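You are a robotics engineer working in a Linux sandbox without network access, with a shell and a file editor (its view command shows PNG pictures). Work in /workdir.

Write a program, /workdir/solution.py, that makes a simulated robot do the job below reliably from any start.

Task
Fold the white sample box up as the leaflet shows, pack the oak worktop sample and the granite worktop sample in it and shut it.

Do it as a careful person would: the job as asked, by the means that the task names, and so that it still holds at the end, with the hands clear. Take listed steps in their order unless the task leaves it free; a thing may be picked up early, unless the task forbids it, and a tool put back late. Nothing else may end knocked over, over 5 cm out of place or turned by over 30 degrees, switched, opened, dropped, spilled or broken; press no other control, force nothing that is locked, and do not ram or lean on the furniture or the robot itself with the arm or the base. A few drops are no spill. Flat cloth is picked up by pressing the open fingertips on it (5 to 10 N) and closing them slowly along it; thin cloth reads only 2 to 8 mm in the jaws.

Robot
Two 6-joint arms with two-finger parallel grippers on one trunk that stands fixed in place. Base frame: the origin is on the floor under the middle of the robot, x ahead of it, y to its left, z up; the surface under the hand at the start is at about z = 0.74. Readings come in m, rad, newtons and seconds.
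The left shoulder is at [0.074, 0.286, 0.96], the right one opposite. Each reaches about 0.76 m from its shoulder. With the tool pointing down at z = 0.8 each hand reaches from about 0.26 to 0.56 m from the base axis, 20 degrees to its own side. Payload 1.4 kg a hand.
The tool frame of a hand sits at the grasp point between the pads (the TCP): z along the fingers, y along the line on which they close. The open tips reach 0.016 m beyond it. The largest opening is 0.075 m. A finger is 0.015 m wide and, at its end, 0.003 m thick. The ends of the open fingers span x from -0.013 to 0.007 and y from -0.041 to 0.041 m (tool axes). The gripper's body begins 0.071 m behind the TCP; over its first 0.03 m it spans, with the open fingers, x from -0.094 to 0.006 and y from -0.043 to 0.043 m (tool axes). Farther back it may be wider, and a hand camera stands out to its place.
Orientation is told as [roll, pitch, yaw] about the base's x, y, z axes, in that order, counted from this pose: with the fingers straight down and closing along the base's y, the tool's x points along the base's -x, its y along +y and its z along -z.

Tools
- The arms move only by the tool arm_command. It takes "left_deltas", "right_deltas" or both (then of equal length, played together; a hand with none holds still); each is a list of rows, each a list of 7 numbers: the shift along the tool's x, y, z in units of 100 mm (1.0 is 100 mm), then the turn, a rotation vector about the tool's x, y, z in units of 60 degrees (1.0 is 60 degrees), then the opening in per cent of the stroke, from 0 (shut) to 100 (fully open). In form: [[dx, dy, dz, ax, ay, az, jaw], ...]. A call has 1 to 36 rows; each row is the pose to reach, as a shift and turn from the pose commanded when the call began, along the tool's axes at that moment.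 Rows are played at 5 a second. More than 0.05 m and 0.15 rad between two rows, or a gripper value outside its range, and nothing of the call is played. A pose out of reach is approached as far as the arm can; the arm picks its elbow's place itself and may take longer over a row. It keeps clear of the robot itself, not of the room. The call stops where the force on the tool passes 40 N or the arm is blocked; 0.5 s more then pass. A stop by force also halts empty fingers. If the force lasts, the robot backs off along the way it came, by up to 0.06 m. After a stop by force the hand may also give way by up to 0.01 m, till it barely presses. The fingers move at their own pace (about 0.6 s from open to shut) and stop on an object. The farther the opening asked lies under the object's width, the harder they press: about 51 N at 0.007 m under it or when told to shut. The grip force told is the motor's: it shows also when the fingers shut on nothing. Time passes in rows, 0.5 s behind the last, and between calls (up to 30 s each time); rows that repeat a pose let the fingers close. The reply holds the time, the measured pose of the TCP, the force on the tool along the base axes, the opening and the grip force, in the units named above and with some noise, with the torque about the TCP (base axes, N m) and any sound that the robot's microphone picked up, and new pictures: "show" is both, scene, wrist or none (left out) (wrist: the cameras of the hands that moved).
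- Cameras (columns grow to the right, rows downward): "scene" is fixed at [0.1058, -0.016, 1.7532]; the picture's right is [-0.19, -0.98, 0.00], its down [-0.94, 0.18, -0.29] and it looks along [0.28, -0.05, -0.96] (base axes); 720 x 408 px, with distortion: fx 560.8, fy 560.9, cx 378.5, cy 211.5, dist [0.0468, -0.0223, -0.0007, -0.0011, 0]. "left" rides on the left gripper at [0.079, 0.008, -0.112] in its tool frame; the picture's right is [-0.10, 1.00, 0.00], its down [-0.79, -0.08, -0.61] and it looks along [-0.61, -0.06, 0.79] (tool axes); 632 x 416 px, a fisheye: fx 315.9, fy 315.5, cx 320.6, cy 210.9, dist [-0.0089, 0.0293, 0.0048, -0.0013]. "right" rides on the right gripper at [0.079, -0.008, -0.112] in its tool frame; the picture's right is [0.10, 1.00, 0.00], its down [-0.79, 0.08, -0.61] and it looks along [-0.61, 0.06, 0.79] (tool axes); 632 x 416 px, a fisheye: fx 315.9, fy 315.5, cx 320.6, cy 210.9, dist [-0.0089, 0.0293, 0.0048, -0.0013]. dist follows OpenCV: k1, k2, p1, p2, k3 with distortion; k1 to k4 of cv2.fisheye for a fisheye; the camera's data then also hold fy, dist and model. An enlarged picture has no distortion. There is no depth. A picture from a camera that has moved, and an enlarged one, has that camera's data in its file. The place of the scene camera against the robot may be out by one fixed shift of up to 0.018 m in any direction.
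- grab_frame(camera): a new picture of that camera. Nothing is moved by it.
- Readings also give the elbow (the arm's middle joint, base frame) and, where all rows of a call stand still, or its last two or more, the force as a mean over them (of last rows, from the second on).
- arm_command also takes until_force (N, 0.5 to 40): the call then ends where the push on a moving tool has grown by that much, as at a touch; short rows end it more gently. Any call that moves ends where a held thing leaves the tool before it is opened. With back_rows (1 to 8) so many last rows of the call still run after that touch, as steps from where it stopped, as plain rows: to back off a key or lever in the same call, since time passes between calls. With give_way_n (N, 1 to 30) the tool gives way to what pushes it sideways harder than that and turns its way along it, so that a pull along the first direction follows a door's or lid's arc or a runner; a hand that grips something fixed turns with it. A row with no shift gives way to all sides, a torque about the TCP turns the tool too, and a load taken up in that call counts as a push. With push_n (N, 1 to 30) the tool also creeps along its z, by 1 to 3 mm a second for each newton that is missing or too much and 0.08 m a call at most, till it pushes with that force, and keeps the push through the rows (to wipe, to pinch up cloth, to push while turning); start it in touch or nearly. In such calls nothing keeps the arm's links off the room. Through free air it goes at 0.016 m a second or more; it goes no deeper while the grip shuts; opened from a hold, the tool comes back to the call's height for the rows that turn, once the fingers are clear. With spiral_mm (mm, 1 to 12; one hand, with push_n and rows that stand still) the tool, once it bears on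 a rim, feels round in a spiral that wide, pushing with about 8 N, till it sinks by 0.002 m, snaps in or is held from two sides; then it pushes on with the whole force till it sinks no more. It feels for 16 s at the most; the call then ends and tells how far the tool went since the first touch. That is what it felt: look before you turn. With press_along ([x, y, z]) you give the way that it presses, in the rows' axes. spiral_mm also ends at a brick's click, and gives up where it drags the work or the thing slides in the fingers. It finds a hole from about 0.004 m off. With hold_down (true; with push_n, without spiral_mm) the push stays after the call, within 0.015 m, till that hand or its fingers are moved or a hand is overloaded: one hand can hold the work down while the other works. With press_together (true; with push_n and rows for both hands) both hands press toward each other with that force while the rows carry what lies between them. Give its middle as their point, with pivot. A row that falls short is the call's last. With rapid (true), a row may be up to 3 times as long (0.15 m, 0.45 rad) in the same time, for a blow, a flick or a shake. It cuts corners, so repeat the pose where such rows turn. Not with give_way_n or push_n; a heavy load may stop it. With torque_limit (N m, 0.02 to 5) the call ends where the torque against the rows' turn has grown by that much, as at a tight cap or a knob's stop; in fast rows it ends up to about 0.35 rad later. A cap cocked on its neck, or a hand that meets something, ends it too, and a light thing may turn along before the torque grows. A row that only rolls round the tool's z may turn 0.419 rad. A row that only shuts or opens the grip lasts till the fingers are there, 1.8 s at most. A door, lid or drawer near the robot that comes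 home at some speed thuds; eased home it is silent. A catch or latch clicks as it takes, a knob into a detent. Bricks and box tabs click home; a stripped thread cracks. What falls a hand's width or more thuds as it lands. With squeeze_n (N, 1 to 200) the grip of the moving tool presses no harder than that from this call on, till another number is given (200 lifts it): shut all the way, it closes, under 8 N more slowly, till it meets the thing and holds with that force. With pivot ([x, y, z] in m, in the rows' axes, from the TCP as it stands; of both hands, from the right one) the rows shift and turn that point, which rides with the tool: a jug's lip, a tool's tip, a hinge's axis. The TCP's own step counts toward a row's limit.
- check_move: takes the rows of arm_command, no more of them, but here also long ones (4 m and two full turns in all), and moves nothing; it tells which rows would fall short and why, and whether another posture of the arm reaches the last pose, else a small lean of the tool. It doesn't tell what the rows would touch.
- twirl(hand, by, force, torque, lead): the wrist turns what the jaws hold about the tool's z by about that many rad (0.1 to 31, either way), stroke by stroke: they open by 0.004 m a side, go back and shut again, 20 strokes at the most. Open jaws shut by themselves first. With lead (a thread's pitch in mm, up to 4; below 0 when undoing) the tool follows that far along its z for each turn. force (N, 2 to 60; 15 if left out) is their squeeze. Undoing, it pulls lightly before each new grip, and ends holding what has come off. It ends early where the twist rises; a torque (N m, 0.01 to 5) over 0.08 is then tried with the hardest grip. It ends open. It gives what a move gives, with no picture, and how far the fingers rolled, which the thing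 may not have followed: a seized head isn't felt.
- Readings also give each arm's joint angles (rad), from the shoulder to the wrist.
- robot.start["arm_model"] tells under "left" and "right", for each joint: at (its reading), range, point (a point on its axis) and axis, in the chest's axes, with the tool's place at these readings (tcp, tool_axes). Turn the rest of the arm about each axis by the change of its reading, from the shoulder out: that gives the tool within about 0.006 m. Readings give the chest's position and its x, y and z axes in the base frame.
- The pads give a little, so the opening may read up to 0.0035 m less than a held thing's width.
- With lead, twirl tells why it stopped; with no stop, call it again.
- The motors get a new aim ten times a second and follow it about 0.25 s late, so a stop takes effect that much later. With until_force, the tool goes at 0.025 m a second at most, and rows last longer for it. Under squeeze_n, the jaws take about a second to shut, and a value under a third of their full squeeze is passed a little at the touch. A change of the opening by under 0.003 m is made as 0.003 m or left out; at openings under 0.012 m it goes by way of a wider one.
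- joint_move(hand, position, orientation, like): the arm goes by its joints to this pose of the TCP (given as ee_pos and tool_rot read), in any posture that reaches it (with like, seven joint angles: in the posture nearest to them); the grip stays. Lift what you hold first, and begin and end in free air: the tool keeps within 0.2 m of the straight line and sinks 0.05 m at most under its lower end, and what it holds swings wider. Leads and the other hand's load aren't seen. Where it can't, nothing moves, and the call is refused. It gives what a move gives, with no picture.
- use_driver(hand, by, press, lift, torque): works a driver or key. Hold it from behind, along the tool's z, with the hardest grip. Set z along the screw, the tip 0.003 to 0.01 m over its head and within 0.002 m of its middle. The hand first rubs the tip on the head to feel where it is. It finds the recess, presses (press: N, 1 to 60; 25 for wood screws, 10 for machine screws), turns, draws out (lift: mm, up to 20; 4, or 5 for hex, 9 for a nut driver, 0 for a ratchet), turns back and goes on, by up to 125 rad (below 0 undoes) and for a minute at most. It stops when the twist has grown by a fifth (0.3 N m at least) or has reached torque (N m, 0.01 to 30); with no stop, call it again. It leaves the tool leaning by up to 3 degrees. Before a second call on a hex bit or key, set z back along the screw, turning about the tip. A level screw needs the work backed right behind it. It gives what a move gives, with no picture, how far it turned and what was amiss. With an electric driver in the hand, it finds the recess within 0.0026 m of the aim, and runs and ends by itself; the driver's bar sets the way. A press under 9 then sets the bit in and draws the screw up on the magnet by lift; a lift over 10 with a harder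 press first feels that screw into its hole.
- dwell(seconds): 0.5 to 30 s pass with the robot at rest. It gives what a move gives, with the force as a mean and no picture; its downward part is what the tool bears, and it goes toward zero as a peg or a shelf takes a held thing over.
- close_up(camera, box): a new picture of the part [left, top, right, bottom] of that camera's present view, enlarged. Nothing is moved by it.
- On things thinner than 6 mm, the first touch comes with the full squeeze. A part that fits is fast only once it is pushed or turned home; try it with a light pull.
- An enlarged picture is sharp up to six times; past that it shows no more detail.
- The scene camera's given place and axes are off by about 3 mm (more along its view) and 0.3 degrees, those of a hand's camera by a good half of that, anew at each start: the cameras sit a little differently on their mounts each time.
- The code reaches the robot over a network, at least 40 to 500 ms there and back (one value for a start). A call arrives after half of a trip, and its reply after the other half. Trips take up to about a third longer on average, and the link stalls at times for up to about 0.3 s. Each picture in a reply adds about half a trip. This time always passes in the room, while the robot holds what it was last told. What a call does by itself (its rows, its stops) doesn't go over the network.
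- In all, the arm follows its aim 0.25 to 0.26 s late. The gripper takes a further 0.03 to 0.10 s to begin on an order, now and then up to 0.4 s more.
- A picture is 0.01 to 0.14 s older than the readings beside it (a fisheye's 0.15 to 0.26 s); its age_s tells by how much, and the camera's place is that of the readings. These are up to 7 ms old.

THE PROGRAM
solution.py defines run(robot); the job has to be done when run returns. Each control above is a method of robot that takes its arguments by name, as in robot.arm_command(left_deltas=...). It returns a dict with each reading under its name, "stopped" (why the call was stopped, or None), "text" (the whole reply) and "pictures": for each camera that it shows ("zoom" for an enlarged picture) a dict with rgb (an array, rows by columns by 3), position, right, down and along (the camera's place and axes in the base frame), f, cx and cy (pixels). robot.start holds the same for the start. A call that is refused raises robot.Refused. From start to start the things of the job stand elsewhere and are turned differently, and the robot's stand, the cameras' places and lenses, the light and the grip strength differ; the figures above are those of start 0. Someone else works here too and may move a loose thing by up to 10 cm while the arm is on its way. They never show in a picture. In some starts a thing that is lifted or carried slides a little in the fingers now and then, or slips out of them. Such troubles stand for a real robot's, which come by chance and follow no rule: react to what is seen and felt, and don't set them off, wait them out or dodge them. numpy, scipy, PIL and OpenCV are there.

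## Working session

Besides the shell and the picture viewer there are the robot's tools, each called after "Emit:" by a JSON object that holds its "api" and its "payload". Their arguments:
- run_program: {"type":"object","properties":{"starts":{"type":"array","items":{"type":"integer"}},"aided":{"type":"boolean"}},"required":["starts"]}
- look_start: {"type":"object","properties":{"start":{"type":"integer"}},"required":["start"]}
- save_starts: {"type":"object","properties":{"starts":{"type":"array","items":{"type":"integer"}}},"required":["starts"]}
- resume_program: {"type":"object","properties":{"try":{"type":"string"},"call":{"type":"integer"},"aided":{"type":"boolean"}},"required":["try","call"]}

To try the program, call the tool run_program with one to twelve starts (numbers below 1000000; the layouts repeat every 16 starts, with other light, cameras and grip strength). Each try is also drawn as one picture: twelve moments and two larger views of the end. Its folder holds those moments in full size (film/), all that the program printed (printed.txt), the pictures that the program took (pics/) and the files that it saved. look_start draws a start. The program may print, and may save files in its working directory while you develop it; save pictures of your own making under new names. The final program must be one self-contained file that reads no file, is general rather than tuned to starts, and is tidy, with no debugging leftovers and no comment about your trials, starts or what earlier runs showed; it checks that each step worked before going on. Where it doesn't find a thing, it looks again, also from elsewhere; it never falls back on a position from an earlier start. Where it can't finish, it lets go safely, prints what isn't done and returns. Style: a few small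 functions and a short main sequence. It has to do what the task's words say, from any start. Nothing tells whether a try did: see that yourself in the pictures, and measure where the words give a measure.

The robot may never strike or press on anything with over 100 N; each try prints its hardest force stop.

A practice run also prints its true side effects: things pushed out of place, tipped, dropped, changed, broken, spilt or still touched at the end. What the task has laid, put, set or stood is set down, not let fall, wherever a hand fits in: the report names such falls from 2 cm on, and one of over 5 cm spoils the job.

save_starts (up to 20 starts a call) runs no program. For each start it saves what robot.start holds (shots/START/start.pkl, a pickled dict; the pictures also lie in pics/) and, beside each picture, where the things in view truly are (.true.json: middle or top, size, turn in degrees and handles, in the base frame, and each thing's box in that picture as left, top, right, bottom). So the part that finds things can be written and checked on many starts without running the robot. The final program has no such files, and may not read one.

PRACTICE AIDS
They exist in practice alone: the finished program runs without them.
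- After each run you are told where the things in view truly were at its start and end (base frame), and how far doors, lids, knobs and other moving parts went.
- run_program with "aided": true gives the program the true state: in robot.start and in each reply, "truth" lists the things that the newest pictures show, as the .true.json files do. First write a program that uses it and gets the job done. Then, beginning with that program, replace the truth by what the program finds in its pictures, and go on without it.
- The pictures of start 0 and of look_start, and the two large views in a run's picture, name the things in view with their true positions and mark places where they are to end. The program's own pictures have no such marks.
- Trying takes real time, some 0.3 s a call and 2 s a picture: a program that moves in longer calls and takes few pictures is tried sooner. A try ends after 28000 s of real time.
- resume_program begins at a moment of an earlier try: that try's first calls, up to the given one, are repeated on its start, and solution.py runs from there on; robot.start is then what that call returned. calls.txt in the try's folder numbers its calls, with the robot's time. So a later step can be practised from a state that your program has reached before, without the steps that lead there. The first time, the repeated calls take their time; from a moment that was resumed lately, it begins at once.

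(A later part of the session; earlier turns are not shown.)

```bash
cd /workdir; ls; ls dev runs; cat dev/base.py; cat dev/geo.py; cat dev/fitcam.py
```

```text
dev
pics
runs
shots
solution.py
start0
dev:
an1.py
an2.py
an3.py
base.py
e1.py
e2.py
e3.py
e4.py
e5.py
e6.py
e7.py
e8.py
e9.py
fitcam.py
geo.py
kin.py
mont.py

runs:
002_start3
003_start8
004_start8
005_start10
006_start10
007_start8
008_start8
009_start8
010_start8
011_start8
012_start8
013_start8
014_start9
015_start9
016_start1
017_start1
018_start3
import cv2, numpy as np, pickle
from scipy.spatial.transform import Rotation as Rot, Slerp
np.set_printoptions(precision=4, suppress=True, linewidth=200)
DOWN = np.diag([-1.0, 1.0, -1.0])
def rpy2R(r): return Rot.from_euler('xyz', r).as_matrix() @ DOWN
def R2rpy(R): return Rot.from_matrix(R @ DOWN).as_euler('xyz')
def rv(v): return Rot.from_rotvec(v).as_matrix()
def logR(R): return Rot.from_matrix(R).as_rotvec()
class Rig:
    def __init__(s, robot, cmd=None):
        s.r = robot; s.last = robot.start; s.n = 0; s.log=[]
        s.cmd = cmd or {h: s.meas(h) + (100.0,) for h in ('left', 'right')}
    def meas(s, h): return np.array(s.last[h + '_ee_pos']), rpy2R(s.last[h + '_tool_rot'])
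    def rec(s, r, kind):
        s.n += 1
        if 'left_ee_pos' in r: s.last = r
        s.log.append((kind, {k:v for k,v in r.items() if k!='pictures'}, dict(s.cmd)))
        return r
    def jmove(s, h, p, R, like=None):
        kw = {} if like is None else dict(like=list(like))
        r = s.r.joint_move(hand=h, position=[float(x) for x in p], orientation=[float(x) for x in R2rpy(R)], **kw)
        s.cmd[h] = (np.array(p, float), R, s.cmd[h][2])
        return s.rec(r, 'jmove')
    def path(s, h, wps, step=0.03, astep=0.13):
        p0, R0, j0 = s.cmd[h]; out = []
        for w in wps:
            p, R, j = w[:3]
            p = p0 if p is None else np.array(p, float); R = R0 if R is None else R; j = j0 if j is None else j
            a = logR(R @ R0.T)
            n = int(max(1, np.ceil(np.linalg.norm(p - p0) / step - 1e-6), np.ceil(np.linalg.norm(a) / astep - 1e-6), w[3] if len(w) > 3 else 1))
            for i in range(1, n + 1): out.append((p0 + (p - p0) * i / n, rv(a * i / n) @ R0, j0 + (j - j0) * i / n))
            p0, R0, j0 = p, R, j
        return out
    def play(s, paths, show='none', **kw):
        n = max(len(v) for v in paths.values())
        paths = {h: v + [v[-1]] * (n - len(v)) for h, v in paths.items()}
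        for i in range(0, n, 36):
            a = {}
            for h, v in paths.items():
                p0, R0, _ = s.cmd[h]
                a[h + '_deltas'] = [[*map(float, R0.T @ (p - p0) * 10), *map(float, logR(R0.T @ R) / (np.pi / 3)), float(j)] for p, R, j in v[i:i + 36]]
            r = s.r.arm_command(show=show if i + 36 >= n else 'none', **a, **kw)
            for h, v in paths.items(): s.cmd[h] = v[i:i + 36][-1]
            s.rec(r, 'arm')
            if 'out of reach' in r['text']: print('SHORT',[l for l in r['text'].split('\n') if 'out of reach' in l])
            if r['stopped']: print('STOPPED', r['stopped']); break
        return r
    def go(s, h, p=None, R=None, j=None, step=0.03, n=1, **kw):
        return s.play({h: s.path(h, [(p, R, j, n)], step)}, **kw)
    def rep(s, h, tag=''):
        p, R = s.meas(h); pc, Rc, _ = s.cmd[h]
        print(f"[{s.n}] {tag} {h} t={s.last['time_s']:.1f} p={p} err_mm={np.round((p-pc)*1e3,1)} rot_deg={np.round(np.degrees(logR(R@Rc.T)),1)} F={s.last[h+'_force']} open={s.last[h+'_opening']}")
    def zoom(s, P, half=0.12, cam='scene'):
        c = s.r.start['pictures']['scene'] if not hasattr(s,'sc') else s.sc
        d = np.array(P) - c['position']; z = d @ c['along']
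        u, v = d @ c['right'] / z * c['f'] + c['cx'], d @ c['down'] / z * c['f'] + c['cy']
        w = half / z * c['f']
        return s.rec(s.r.close_up(camera='scene', box=[int(max(0,u - w * 1.75)), int(max(0,v - w)), int(min(719,u + w * 1.75)), int(min(407,v + w))]), 'zoom')
    def save(s): pickle.dump(s.log, open('log.pkl', 'wb'))
def Rz(a): return rv([0,0,a])
def unit(v): v=np.array(v,float); return v/np.linalg.norm(v)
def frame(z, x):
    z=unit(z); x=unit(np.array(x,float)-z*(z@np.array(x,float))); return np.c_[x,np.cross(z,x),z]
TIP=0.016
def tr(r): return {t['name'].replace('white sample box','box').replace('box ',''):t for t in r['truth']} if isinstance(r['truth'],list) else {t['name'].replace('white sample box','box').replace('box ',''):t for t in r['truth']['things']}
def show(g, tag='', cam='scene'):
    r=g.rec(g.r.grab_frame(camera=cam),'grab'); T=tr(r)
    b=T.get('box',{})
    print(f'[{g.n}]',tag, b.get('centre'), b.get('yaw'), b.get('tilt'), {k:t['now'] for k,t in T.items() if 'now' in t and abs(t['now'])>0.6})
    return T
SGN={'left':1,'right':-1}
R00=np.array([[0,0,1.],[0,1,0],[-1,0,0]])
LIM=np.array([[-2.5,2.5],[-1.536,2.059],[-1.536,1.483],[-1.536,1.536],[-1.536,1.536],[-2.059,2.059]])
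def theta(h,q):
    s=SGN[h]; return np.array([-s*q[0],q[1],q[3]-np.pi/2,q[4],s*(q[5]-np.pi/2),-s*q[6]])
def qof(h,t):
    s=SGN[h]; return [-s*t[0],t[1],0,t[2]+np.pi/2,t[3],s*t[4]+np.pi/2,-s*t[5]]
def fk(h,t,pts=False):
    R=Rz(t[0]);p=np.array([0.06,0.3*SGN[h],0.96]);P=[p]
    for d,a in (([0.02,0,0],[0,t[1],0]),([0,0,0.264],[0,t[2],0]),([0.245,0,0.06],[0,t[3],0]),([0.074,0,0],[0,0,t[4]]),([0.035,0,0],[t[5],0,0])):
        p=p+R@d;R=R@rv(a);P.append(p)
    p=p+R@[0.1313,0,-0.044]
    return (p,R@R00,np.array(P)) if pts else (p,R@R00)
def ik(h,p,R):
    w=p-0.044*R[:,0]-0.1663*R[:,2]-[0.06,0.3*SGN[h],0.96]
    t1=np.arctan2(w[1],w[0])
    a,t5,t6=Rot.from_matrix(Rz(-t1)@R@R00.T).as_euler('YZX')
    if a<-1.5: a+=2*np.pi
    r,z=np.hypot(w[0],w[1])-0.02-0.074*np.cos(a),w[2]+0.074*np.sin(a)
    L1,L2=0.264,np.hypot(0.245,0.06);c=(r*r+z*z-L1*L1-L2*L2)/(2*L1*L2)
    if abs(c)>1: return None
    e=np.arccos(c);t2=np.arctan2(r,z)-np.arctan2(L2*np.sin(e),L1+L2*c);t3=e-np.arctan2(0.245,0.06)
    return np.array([t1,t2,t3,a-t2-t3,t5,t6])
def margin(h,p,R):
    t=ik(h,p,R)
    return -1 if t is None else float(np.min(np.minimum(t-LIM[:,0],LIM[:,1]-t)))
def resume(robot, run, n):
    L=pickle.load(open(f'/workdir/runs/{run}/log.pkl','rb'))[:n]
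    g=Rig(robot, dict(L[-1][2])); g.log=L; g.n=n
    g.last=[l[1] for l in L if 'left_ee_pos' in l[1]][-1]
    g.sc=pickle.load(open(f"/workdir/shots/{int(run.split('start')[1].split('_')[0])}/start.pkl",'rb'))['pictures']['scene']
    return g
def jac(h,t,pt=None):
    p,R,P=fk(h,t,True); pt=p if pt is None else pt
    Q=Rz(t[0]);y=Q[:,1];Q=Q@rv([0,t[1]+t[2]+t[3],0])
    ax=np.array([[0,0,1.],y,y,y,Q[:,2],R[:,2]])
    return np.vstack([np.cross(ax,pt-P).T,ax.T])
KP=np.array([80,80,80,10,10,10.]); DB=np.array([4,11,11,6,6,7])*1e-3
def pose(g,h): return g.meas(h)
def track(g,h,wps,f=(0,0,TIP),step=0.02,astep=0.1):
    """wps: (point, R, jaw, force, n) of the tool point f; returns command rows."""
    f=np.array(f,float)
    if not hasattr(g,'F'): g.F={k:np.zeros(3) for k in SGN}; g.tg={}
    pm,Rm=g.meas(h); tp=ik(h,pm,Rm)
    pt,R0=g.tg.get(h,(pm,Rm)); p0=pt+R0@f; j0=g.cmd[h][2]; F0=g.F[h]; rows=[]; s=np.zeros(6)
    for w in wps:
        p,R,j,F,n=(list(w)+[None]*5)[:5]
        p=p0 if p is None else np.array(p,float);R=R0 if R is None else R;j=j0 if j is None else j
        F=np.zeros(3) if F is None else np.array(F,float);a=logR(R@R0.T)
        n=int(max(n or 1,np.ceil(np.linalg.norm(p-p0)/step-1e-6),np.ceil(np.linalg.norm(a)/astep-1e-6),np.ceil(np.linalg.norm(F-F0)/3)))
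        for i in range(1,n+1):
            u=i/n;pi=p0+(p-p0)*u;Ri=rv(a*u)@R0;Fi=F0+(F-F0)*u
            t=ik(h,pi-Ri@f,Ri)
            if t is None or (t<LIM[:,0]).any() or (t>LIM[:,1]).any(): raise ValueError(f'unreachable {h} {pi} {t}')
            d=t-tp; s=np.where(np.abs(d)>3e-4,np.clip(d/0.002,-1,1),s); tp=t
            rows.append(fk(h,t+DB*s+jac(h,t,pi)[:3].T@Fi/KP)+(j0+(j-j0)*u,))
        p0,R0,j0,F0=p,R,j,F
    g.tg[h]=(p0-R0@f,R0); g.F[h]=F0
    out=[];prev=g.cmd[h]
    for r in rows:
        n=int(max(1,np.ceil(np.linalg.norm(r[0]-prev[0])/0.048),np.ceil(np.linalg.norm(logR(r[1]@prev[1].T))/0.145)))
        a=logR(r[1]@prev[1].T)
        out+=[(prev[0]+(r[0]-prev[0])*i/n,rv(a*i/n)@prev[1],r[2]) for i in range(1,n+1)];prev=r
    return out
def mv(g,h,wps,f=(0,0,TIP),step=0.02,**kw): return g.play({h:track(g,h,wps,f,step)},**kw)
def jm(g,h,p,R,f=(0,0,TIP)):
    p=np.array(p)-R@np.array(f,float)
    g.jmove(h,p,R,like=qof(h,ik(h,p,R)))
    if not hasattr(g,'F'): g.F={k:np.zeros(3) for k in SGN}; g.tg={}
    g.tg[h]=(p,R); g.F[h]=np.zeros(3)
import numpy as np, cv2, json, pickle
from scipy.spatial.transform import Rotation as Rot
def project(c,P):
    d=np.asarray(P,float)-np.asarray(c['position'])
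    x,y,z=d@np.asarray(c['right']),d@np.asarray(c['down']),d@np.asarray(c['along'])
    k=c.get('dist')
    if c.get('model')=='fisheye':
        r=np.hypot(x,y)+1e-12;t=np.arctan2(r,z);t2=t*t
        s=t*(1+t2*(k[0]+t2*(k[1]+t2*(k[2]+t2*k[3]))))/r
        a,b=x*s,y*s
    else:
        a,b=x/z,y/z
        if k is not None:
            r2=a*a+b*b;s=1+r2*(k[0]+r2*(k[1]+r2*k[4]))
            a,b=a*s+2*k[2]*a*b+k[3]*(r2+2*a*a),b*s+k[2]*(r2+2*b*b)+2*k[3]*a*b
    return np.stack([a*c['f']+c['cx'],b*c.get('fy',c['f'])+c['cy']],-1)
HALF=np.array([(0,-181),(31,-181),(34,-184),(63,-184),(66,-181),(81.5,-181),(83.5,-127.5),(88.5,-127.5),(88.5,-80),(90,-80),(90,-134),(124,-134),(134.5,-114),(134.5,-74.5),(136.5,-74.5),(136.5,74.5),(134.5,74.5),(134.5,112),(124,131),(90,131),(90,80),(87.5,80),(87.5,127.5),(83,127.5),(83,133.5),(90,134.5),(100,141),(110,154),(124,178),(124,249),(83,264),(83,271.5),(78,271.5),(66,312),(0,312)])/1000
OUT=np.vstack([HALF,(HALF*[-1,1])[::-1]])
def truth(s):
    T={}
    for c in ['scene','left','right']:
        for t in json.load(open(f'/workdir/shots/{s}/pics/000_{c}.true.json'))['things']: T[t['name']]=t
    C=np.array(T['white sample box']['centre'])
    d=np.array(T['white sample box lid flap']['centre'])-C
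    return C,np.arctan2(d[1],d[0])-np.pi/2,T
def dense(P,n=10):
    return np.vstack([np.linspace(a,b,n,endpoint=False) for a,b in zip(P,np.roll(P,-1,0))])
def draw(im,uv,col=(0,0,255),close=True):
    cv2.polylines(im,[np.round(uv*16).astype(np.int32)],close,col,1,cv2.LINE_AA,4)
def Rz(a): return Rot.from_euler('z',a).as_matrix()
from geo import *
from scipy.ndimage import map_coordinates, gaussian_filter1d
def rv(v): return Rot.from_rotvec(v).as_matrix()
def samples(step=0.004):
    P=[];N=[]
    polys=[OUT]
    for poly in polys:
        for a,b in zip(poly,np.roll(poly,-1,0)):
            L=np.linalg.norm(b-a)
            if L<0.012: continue
            if abs(abs(a[0])-0.089)<0.0018 and abs(a[0]-b[0])<1e-6: continue
            t=(b-a)/L;n=np.array([t[1],-t[0]])
            for s in np.arange(0.003,L-0.002,step): P.append(a+t*s);N.append(n)
    return np.array(P),np.array(N)
SP,SN=samples()
def moved(c,x,piv):
    Q=rv(x[3:6]);d=dict(c)
    d['position']=Q@(np.array(c['position'])-piv)+piv+x[:3]
    for k in('right','down','along'): d[k]=Q@np.array(c[k])
    return d
def fit(c,rgb,C,yaw,piv,x=None,ranges=(30,20,12,7,4,3,3),SP=SP,SN=SN):
    img=cv2.GaussianBlur(rgb[...,2].astype('f4'),(0,0),0.8)
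    P=np.c_[SP,np.full(len(SP),0.0028)]@Rz(yaw).T+[C[0],C[1],0.74];N=np.c_[SN,np.zeros(len(SP))]@Rz(yaw).T
    T=np.cross([0,0,1],N)
    x=np.zeros(6) if x is None else x.copy()
    H,W_=img.shape
    for rng in ranges:
        cm=moved(c,x,piv);uv=project(cm,P);t=project(cm,P+T*1e-3)-uv;t/=np.linalg.norm(t,axis=1)[:,None]
        n=np.c_[t[:,1],-t[:,0]];n*=np.sign(((project(cm,P+N*1e-3)-uv)*n).sum(1))[:,None]
        s=np.arange(-rng-4,rng+4.01,0.5);Q=uv[:,None]+n[:,None]*s[None,:,None]
        pr=map_coordinates(img,[Q[...,1],Q[...,0]],order=1,mode='nearest')
        gr=-gaussian_filter1d(pr,1.5,axis=1,order=1)*2
        inner=np.roll(pr,7,1);outer=np.roll(pr,-7,1)
        ok0=(uv[:,0]>3)&(uv[:,0]<W_-4)&(uv[:,1]>3)&(uv[:,1]<H-4)
        white=np.percentile(pr[ok0],80) if ok0.sum()>10 else 200
        gr[(inner<0.7*white)|(outer<0.22*white)]=0;gr[:,:8]=0;gr[:,-8:]=0
        k=gr.argmax(1).clip(1,len(s)-2);i=np.arange(len(k));g0=gr[i,k]
        d=s[k]+0.5*np.clip(0.5*(gr[i,k-1]-gr[i,k+1])/(gr[i,k-1]-2*g0+gr[i,k+1]-1e-9),-0.5,0.5)
        ok=ok0&(g0>0.04*white)
        tgt=(uv*n).sum(1)+d
        for it in range(6):
            f=lambda x:((project(moved(c,x,piv),P[ok])*n[ok]).sum(1)-tgt[ok])
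            r=f(x);J=np.stack([(f(x+e*1e-5)-r)/1e-5 for e in np.eye(6)],1)
            sc=max(0.5,rng/5);w=1/(1+(r/sc)**2)**(1 if rng>6 else 2)
            Pr=np.diag(1/np.array([0.02]*3+[0.1]*3)**2)*sc**2
            A=J.T@(J*w[:,None])+Pr;x=x-np.linalg.solve(A,J.T@(w*r)+Pr@x)
    inl=np.abs(r)<1
    return x,inl.sum(),np.sqrt(np.mean(r[inl]**2)),np.sqrt(np.diag(np.linalg.inv(A)))*0.5
if __name__=='__main__':
    np.set_printoptions(precision=1,suppress=True,linewidth=200)
    ims=[]
    for s in range(16):
        C,yaw,T=truth(s);st=pickle.load(open(f'/workdir/shots/{s}/start.pkl','rb'))
        for h in ['left','right']:
            c=st['pictures'][h];piv=np.array(st[h+'_ee_pos'])
            x,n,rms,sd=fit(c,c['rgb'],C,yaw,piv)
            if n>120: print(s,h,'mm',x[:3]*1e3,'deg',np.degrees(x[3:]),n,round(rms,2),sd[:3]*1e3)
```

View /workdir/start0/pics/000_scene.png

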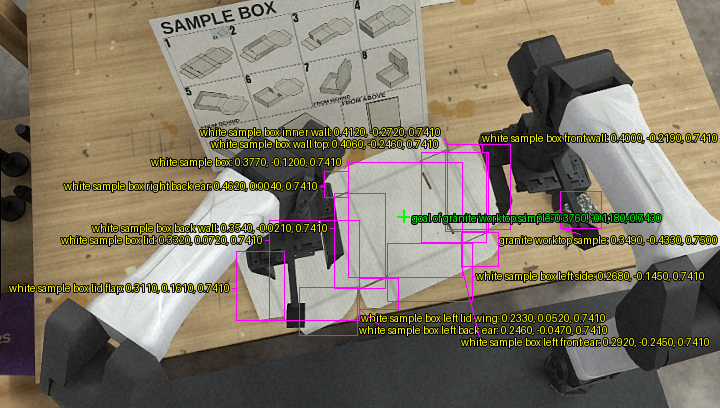

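```bash
cd /workdir; cat dev/e9.py; echo ------; cat dev/an3.py; echo ------; cat dev/e8.py; ls pics | head -40; ls runs/018_start3 runs/018_start3/pics | head -30
```

```text
def run(robot):
    g = Rig(robot); rng=np.random.default_rng(1); out=[]
    T=tr(robot.start)['box']; C=np.r_[T['centre'][:2],0.74]
    g.jmove('left',[0.3,0.5,0.95],DOWN)
    h='right'
    while len(out)<45:
        yaw=rng.uniform(-1.6,2.4); z=unit([rng.uniform(-0.2,0.7),rng.uniform(-0.4,0.7),-1])
        R=frame(z,[-np.cos(yaw),-np.sin(yaw),0]); p=C+[rng.uniform(-0.1,0.04),rng.uniform(-0.1,0.15),rng.uniform(0.06,0.2)]
        if margin(h,p,R)<0.1 or (p+R@[0.079,0,-0.112])[2]<0.85: continue
        try: jm(g,h,p,R,f=(0,0,0))
        except robot.Refused: continue
        g.go(h,n=1)
        r=g.rec(robot.grab_frame(camera=h),'grab'); out.append((g.last,r['pictures'][h]))
    pickle.dump(out,open('cal.pkl','wb'))
------
from fitcam import *
import glob,sys
from base import theta,fk,jac,rpy2R,logR,ik
np.set_printoptions(precision=1,suppress=True,linewidth=200)
for run,s,nmax in (('017_start1',1,9),('007_start8',8,4),('010_start8',8,3)):
    L=pickle.load(open(f'/workdir/runs/{run}/log.pkl','rb'));h='right'
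    C,yaw,T=truth(s)
    fs=sorted(glob.glob(f'/workdir/runs/{run}/pics/*right.png'));fs=[f for f in fs if '000_' not in f]
    G=[i for i,l in enumerate(L) if l[0]=='grab'][-len(fs):];x=None
    keep=~((SP[:,0]<-0.082)&(SP[:,1]>0.13))
    for f,i in list(zip(fs,G))[:nmax]:
        r=L[i-1][1];c=json.load(open(f[:-3]+'json'));rgb=cv2.imread(f)[...,::-1]
        p=np.array(r[h+'_ee_pos']);R=rpy2R(r[h+'_tool_rot']);t=ik(h,p,R)
        x,n,rms,sd=fit(c,rgb,C,yaw,p,x,SP=SP[keep],SN=SN[keep])
        tau=jac(h,t).T@np.r_[r[h+'_force'],r[h+'_ft_torque']]
        print(run,'mm',x[:3]*1e3,'deg',np.degrees(x[3:]),n,sd[:3]*1e3,'F',r[h+'_force'],'dq',np.degrees(np.linalg.solve(jac(h,t),x)),'lag',np.degrees(t-ik(h,*L[i-1][2][h][:2])))
------
def run(robot):
    g = Rig(robot)
    C=np.array([0.524,0.003,0.74]);B=Rz(np.radians(29))
    W=lambda x,y,z: C+B@np.array([x,y,z])
    def rp(h,t,f=(0,0,TIP)):
        p,R=g.meas(h); print('   ',h,t,'tip',np.round(1e3*B.T@(p+R@np.array(f)-C),1),'F',g.last[h+'_force'],'tilt',np.round(np.degrees(logR(R@g.tg[h][1].T)),1))
    RL=B@frame([-0.0,-0.15,-1],[-0.6,1,0])
    jm(g,'left',W(0.05,0.22,0.05),RL)
    mv(g,'left',[(W(0.05,0.22,0.015),None,0,None,3),(W(0.05,0.22,0.002),None,0,[0,0,-12],3)]);rp('left','')
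    RR=B@frame([0.45,0.1,-1],[0,-1,0])
    jm(g,'right',W(-0.13,0.21,0.06),RR)
    mv(g,'right',[(W(-0.14,0.21,0.01),None,0,None,4),(W(-0.14,0.21,-0.025),None,0,None,4)]);rp('right','down'); show(g,cam='right')
    RR=B@frame([0.7,0.1,-1],[0,-1,0])
    for x,z in ((-0.12,-0.025),(-0.105,-0.018),(-0.10,-0.008),(-0.098,0.002),(-0.095,0.012),(-0.088,0.02),(-0.075,0.025)):
        mv(g,'right',[(W(x,0.21,z),RR,0,None,3)]); rp('right',(x,z)); show(g,cam='right')
    mv(g,'right',[(W(-0.13,0.21,0.02),RR,0,None,3)]); show(g,'released',cam='right')
    g.rec(robot.dwell(seconds=5),'dwell'); show(g,'later',cam='right')
    g.save()
runs/018_start3:
cal.pkl
calls.txt
film
film.png
pics
printed.txt
solution.py

runs/018_start3/pics:
000_left.json
000_left.png
000_right.json
000_right.png
000_scene.json
000_scene.png
004_right.json
004_right.png
008_right.json
008_right.png
011_right.json
011_right.png
014_right.json
014_right.png
018_right.json
018_right.png
021_right.json
021_right.png
025_right.json
025_right.png
```

```bash
cd /workdir; cat shots/0/pics/000_scene.true.json | head -c 5000
```

```text
{"time_s": 0.0, "things": [{"name": "white sample box", "centre": [0.377, -0.12, 0.741], "size": [0.173, 0.153, 0.003], "yaw": 13.0, "tilt": 0, "foot_top_z": [0.74, 0.743], "box": [348, 162, 462, 277]}, {"name": "oak worktop sample", "centre": [0.419, 0.227, 0.75], "size": [0.1, 0.052, 0.02], "yaw": -45.0, "tilt": 0, "foot_top_z": [0.74, 0.76]}, {"name": "white sample box inside", "top": [0.376, -0.118, 0.743], "size": [0.146, 0.116], "yaw": 13.0}, {"name": "granite worktop sample", "centre": [0.349, -0.433, 0.75], "size": [0.1, 0.052, 0.02], "yaw": 15.0, "tilt": 0, "foot_top_z": [0.74, 0.76], "box": [560, 191, 601, 228]}, {"name": "white sample box left lid wing", "centre": [0.233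, 0.052, 0.741], "handles": [[0.216, 0.06, 0.741]], "moves": "turns", "axis": [-0.23, 0.97, 0.0], "pivot": [0.252, 0.054, 0.741], "now": 0.0, "shut_open": [90.0, 0.0], "box": [299, 287, 357, 335]}, {"name": "white sample box lid", "centre": [0.332, 0.072, 0.741], "moves": "turns", "axis": [0.97, 0.23, 0.0], "pivot": [0.348, 0.002, 0.741], "now": 0.0, "shut_open": [90.0, 0.0], "box": [269, 220, 359, 320]}, {"name": "white sample box lid flap", "centre": [0.311, 0.161, 0.741], "handles": [[0.308, 0.174, 0.741]], "moves": "turns", "axis": [0.97, 0.23, 0.0], "pivot": [0.315, 0.142, 0.741], "now": 0.0, "shut_open": [90.0, 0.0], "box": [236, 251, 284, 320]}, {"name": "white sample box left back ear", "centre": [0.246, -0.047, 0.741], "handles": [[0.25, -0.025, 0.741]], "moves": "turns", "axis": [0.97, 0.23, 0.0], "pivot": [0.251, -0.074, 0.741], "now": 0.0, "shut_open": [90.0, 0.0], "box": [359, 278, 398, 309]}, {"name": "white sample box back wall", "centre": [0.354, -0.021, 0.741], "moves": "turns", "axis": [0.97, 0.23, 0.0], "pivot": [0.359, -0.045, 0.741], "now": -0.0, "shut_open": [90.0, 0.0], "box": [334, 193, 385, 288]}, {"name": "white sample box left front ear", "centre": [0.292, -0.245, 0.741], "handles": [[0.307, -0.265, 0.741]], "moves": "turns", "axis": [-0.97, -0.23, 0.0], "pivot": [0.285, -0.217, 0.741], "now": -0.0, "shut_open": [90.0, 0.0], "box": [461, 232, 498, 266]}, {"name": "white sample box right lid wing", "centre": [0.429, 0.098, 0.741], "handles": [[0.44, 0.112, 0.741]], "moves": "turns", "axis": [0.23, -0.97, 0.0], "pivot": [0.412, 0.091, 0.741], "now": 0.0, "shut_open": [90.0, 0.0]}, {"name": "white sample box wall top", "centre": [0.406, -0.246, 0.741], "moves": "turns", "axis": [-0.97, -0.23, 0.0], "pivot": [0.405, -0.242, 0.741], "now": -0.0, "shut_open":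 [90.0, 0.0], "box": [445, 152, 488, 231]}, {"name": "white sample box front wall", "centre": [0.4, -0.219, 0.741], "moves": "turns", "axis": [-0.97, -0.23, 0.0], "pivot": [0.394, -0.194, 0.741], "now": -0.0, "shut_open": [90.0, 0.0], "box": [421, 152, 486, 242]}, {"name": "white sample box inner wall", "centre": [0.412, -0.272, 0.741], "handles": [[0.416, -0.288, 0.741]], "moves": "turns", "axis": [-0.97, -0.23, 0.0], "pivot": [0.407, -0.249, 0.741], "now": 0.0, "shut_open": [90.0, 0.0], "box": [447, 144, 510, 229]}, {"name": "white sample box left side", "centre": [0.268, -0.145, 0.741], "moves": "turns", "axis": [-0.23, 0.97, 0.0], "pivot": [0.293, -0.14, 0.741], "now": 0.0, "shut_open": [90.0, 0.0], "box": [387, 243, 472, 301]}, {"name": "white sample box right back ear", "centre": [0.462, 0.004, 0.741], "handles": [[0.453, 0.023, 0.741]], "moves": "turns", "axis": [0.97, 0.23, 0.0], "pivot": [0.469, -0.023, 0.741], "now": 0.0, "shut_open": [90.0, 0.0], "box": [324, 171, 348, 197]}]}
```

```bash
cd /workdir; cat dev/an2.py; cat runs/018_start3/calls.txt | head -20; ls pics; python3 - <<'E'
import pickle
s=pickle.load(open('/workdir/shots/1/start.pkl','rb'))
print({k:(v if k not in('pictures','arm_model','text') else '...') for k,v in s.items()})
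print({k:v for k,v in s['pictures']['left'].items() if k!='rgb'})
E
```

```text
from base import *
np.set_printoptions(precision=2,suppress=True,linewidth=200)
rows=pickle.load(open('/tmp/rows.pkl','rb'));h='right'
def skew(v): return np.array([[0,-v[2],v[1]],[v[2],0,-v[0]],[-v[1],v[0],0]])
def grav(t):
    p,R,P=fk(h,t,True);tau=np.zeros(6)
    for m,pt,n in ((1.24,(P[1]+P[2])/2,2),(0.85,(P[2]+P[3])/2,3),(0.46,P[4],4),(0.35,P[5],5),(0.55,p+R@[-0.04,0,-0.09],6)):
        tau[:n]+=(jac(h,t,pt)[:3].T@[0,0,-9.81*m])[:n]
    return tau
def cols(t,p,R,which):
    J=jac(h,t);A=[]
    if 'q' in which: A.append(J)
    if 'c' in which: A.append(np.vstack([R,np.zeros((3,3))]))
    if 'r' in which: A.append(np.vstack([np.zeros((3,3)),R]))
    if 'g' in which: A.append((J*grav(t))[:,1:])
    if 'b' in which: A.append(np.eye(6)[:,:3])
    if 's' in which: A.append((J*np.tanh(grav(t)/0.02))[:,3:])
    return np.hstack(A)
Wt=np.array([1e3]*3+[300]*3)
for which in ('q','qc','qr','qcr','qcg','qcrg','qcrgb','qcrb','qcrgbs','cr','crb','crgb'):
    A=np.vstack([cols(t,p,R,which)*Wt[:,None] for t,p,R,x,n in rows]);y=np.concatenate([x*Wt for t,p,R,x,n in rows])
    k=np.linalg.solve(A.T@A+np.eye(A.shape[1])*30,A.T@y);r=(y-A@k).reshape(-1,6)
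    print(which,'res mm',r[:,:3].std(0),'deg',np.degrees(r[:,3:].std(0)/300),'\n     ',k*1e3)
1 1.0 s joint_move
2 2.6 s joint_move
3 3.5 s arm_command
4 3.7 s grab_frame
5 4.9 s joint_move
6 5.7 s arm_command
7 5.9 s grab_frame
8 7.4 s joint_move
9 8.2 s arm_command
10 8.4 s grab_frame
11 9.6 s joint_move
12 10.5 s arm_command
13 10.6 s grab_frame
14 12.6 s joint_move
15 13.4 s arm_command
16 13.6 s grab_frame
17 15.9 s joint_move
18 16.7 s arm_command
19 16.9 s grab_frame
20 18.6 s joint_move
{'stopped': None, 'text': '...', 'time_s': 0.0, 'left_ee_pos': [0.3476, 0.1875, 0.9522], 'left_tool_rot': [-0.003, -0.003, 0.0], 'left_force': [0.0, -0.3, 0.1], 'left_ft_torque': [-0.01, -0.02, 0.01], 'left_opening': 0.075, 'left_grasp_force': 0.0, 'left_joint angles': [0.326, 0.298, 0.0, 1.59, 1.248, 1.569, 0.326], 'left_elbow': [0.152, 0.2691, 1.212], 'right_ee_pos': [0.3077, -0.126, 0.9523], 'right_tool_rot': [0.011, 0.0, 0.005], 'right_force': [1.2, 0.4, 0.2], 'right_ft_torque': [-0.01, -0.03, -0.01], 'right_opening': 0.075, 'right_grasp_force': 0.0, 'right_joint angles': [0.534, 0.258, 0.0, 1.642, 1.236, 1.562, 0.529], 'right_elbow': [0.1351, -0.255, 1.215], 'chest position': [-0.0001, 0.0001, 0.96], 'chest axes': [[1.0, 0.0, 0.0], [0.0, 1.0, 0.0], [0.0, 0.0, 1.0]], 'pictures': '...', 'arm_model': '...'}
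{'position': array([0.2681, 0.1961, 1.0637]), 'right': array([ 0.0988,  0.9951, -0.0027]), 'down': array([ 0.7844, -0.0762,  0.6155]), 'along': array([ 0.6123, -0.0629, -0.7881]), 'f': 315.9, 'cx': 320.6, 'cy': 210.9, 'fy': 315.5, 'dist': array([-0.0089,  0.0293,  0.0048, -0.0013]), 'model': 'fisheye', 'age_s': 0.22}
```

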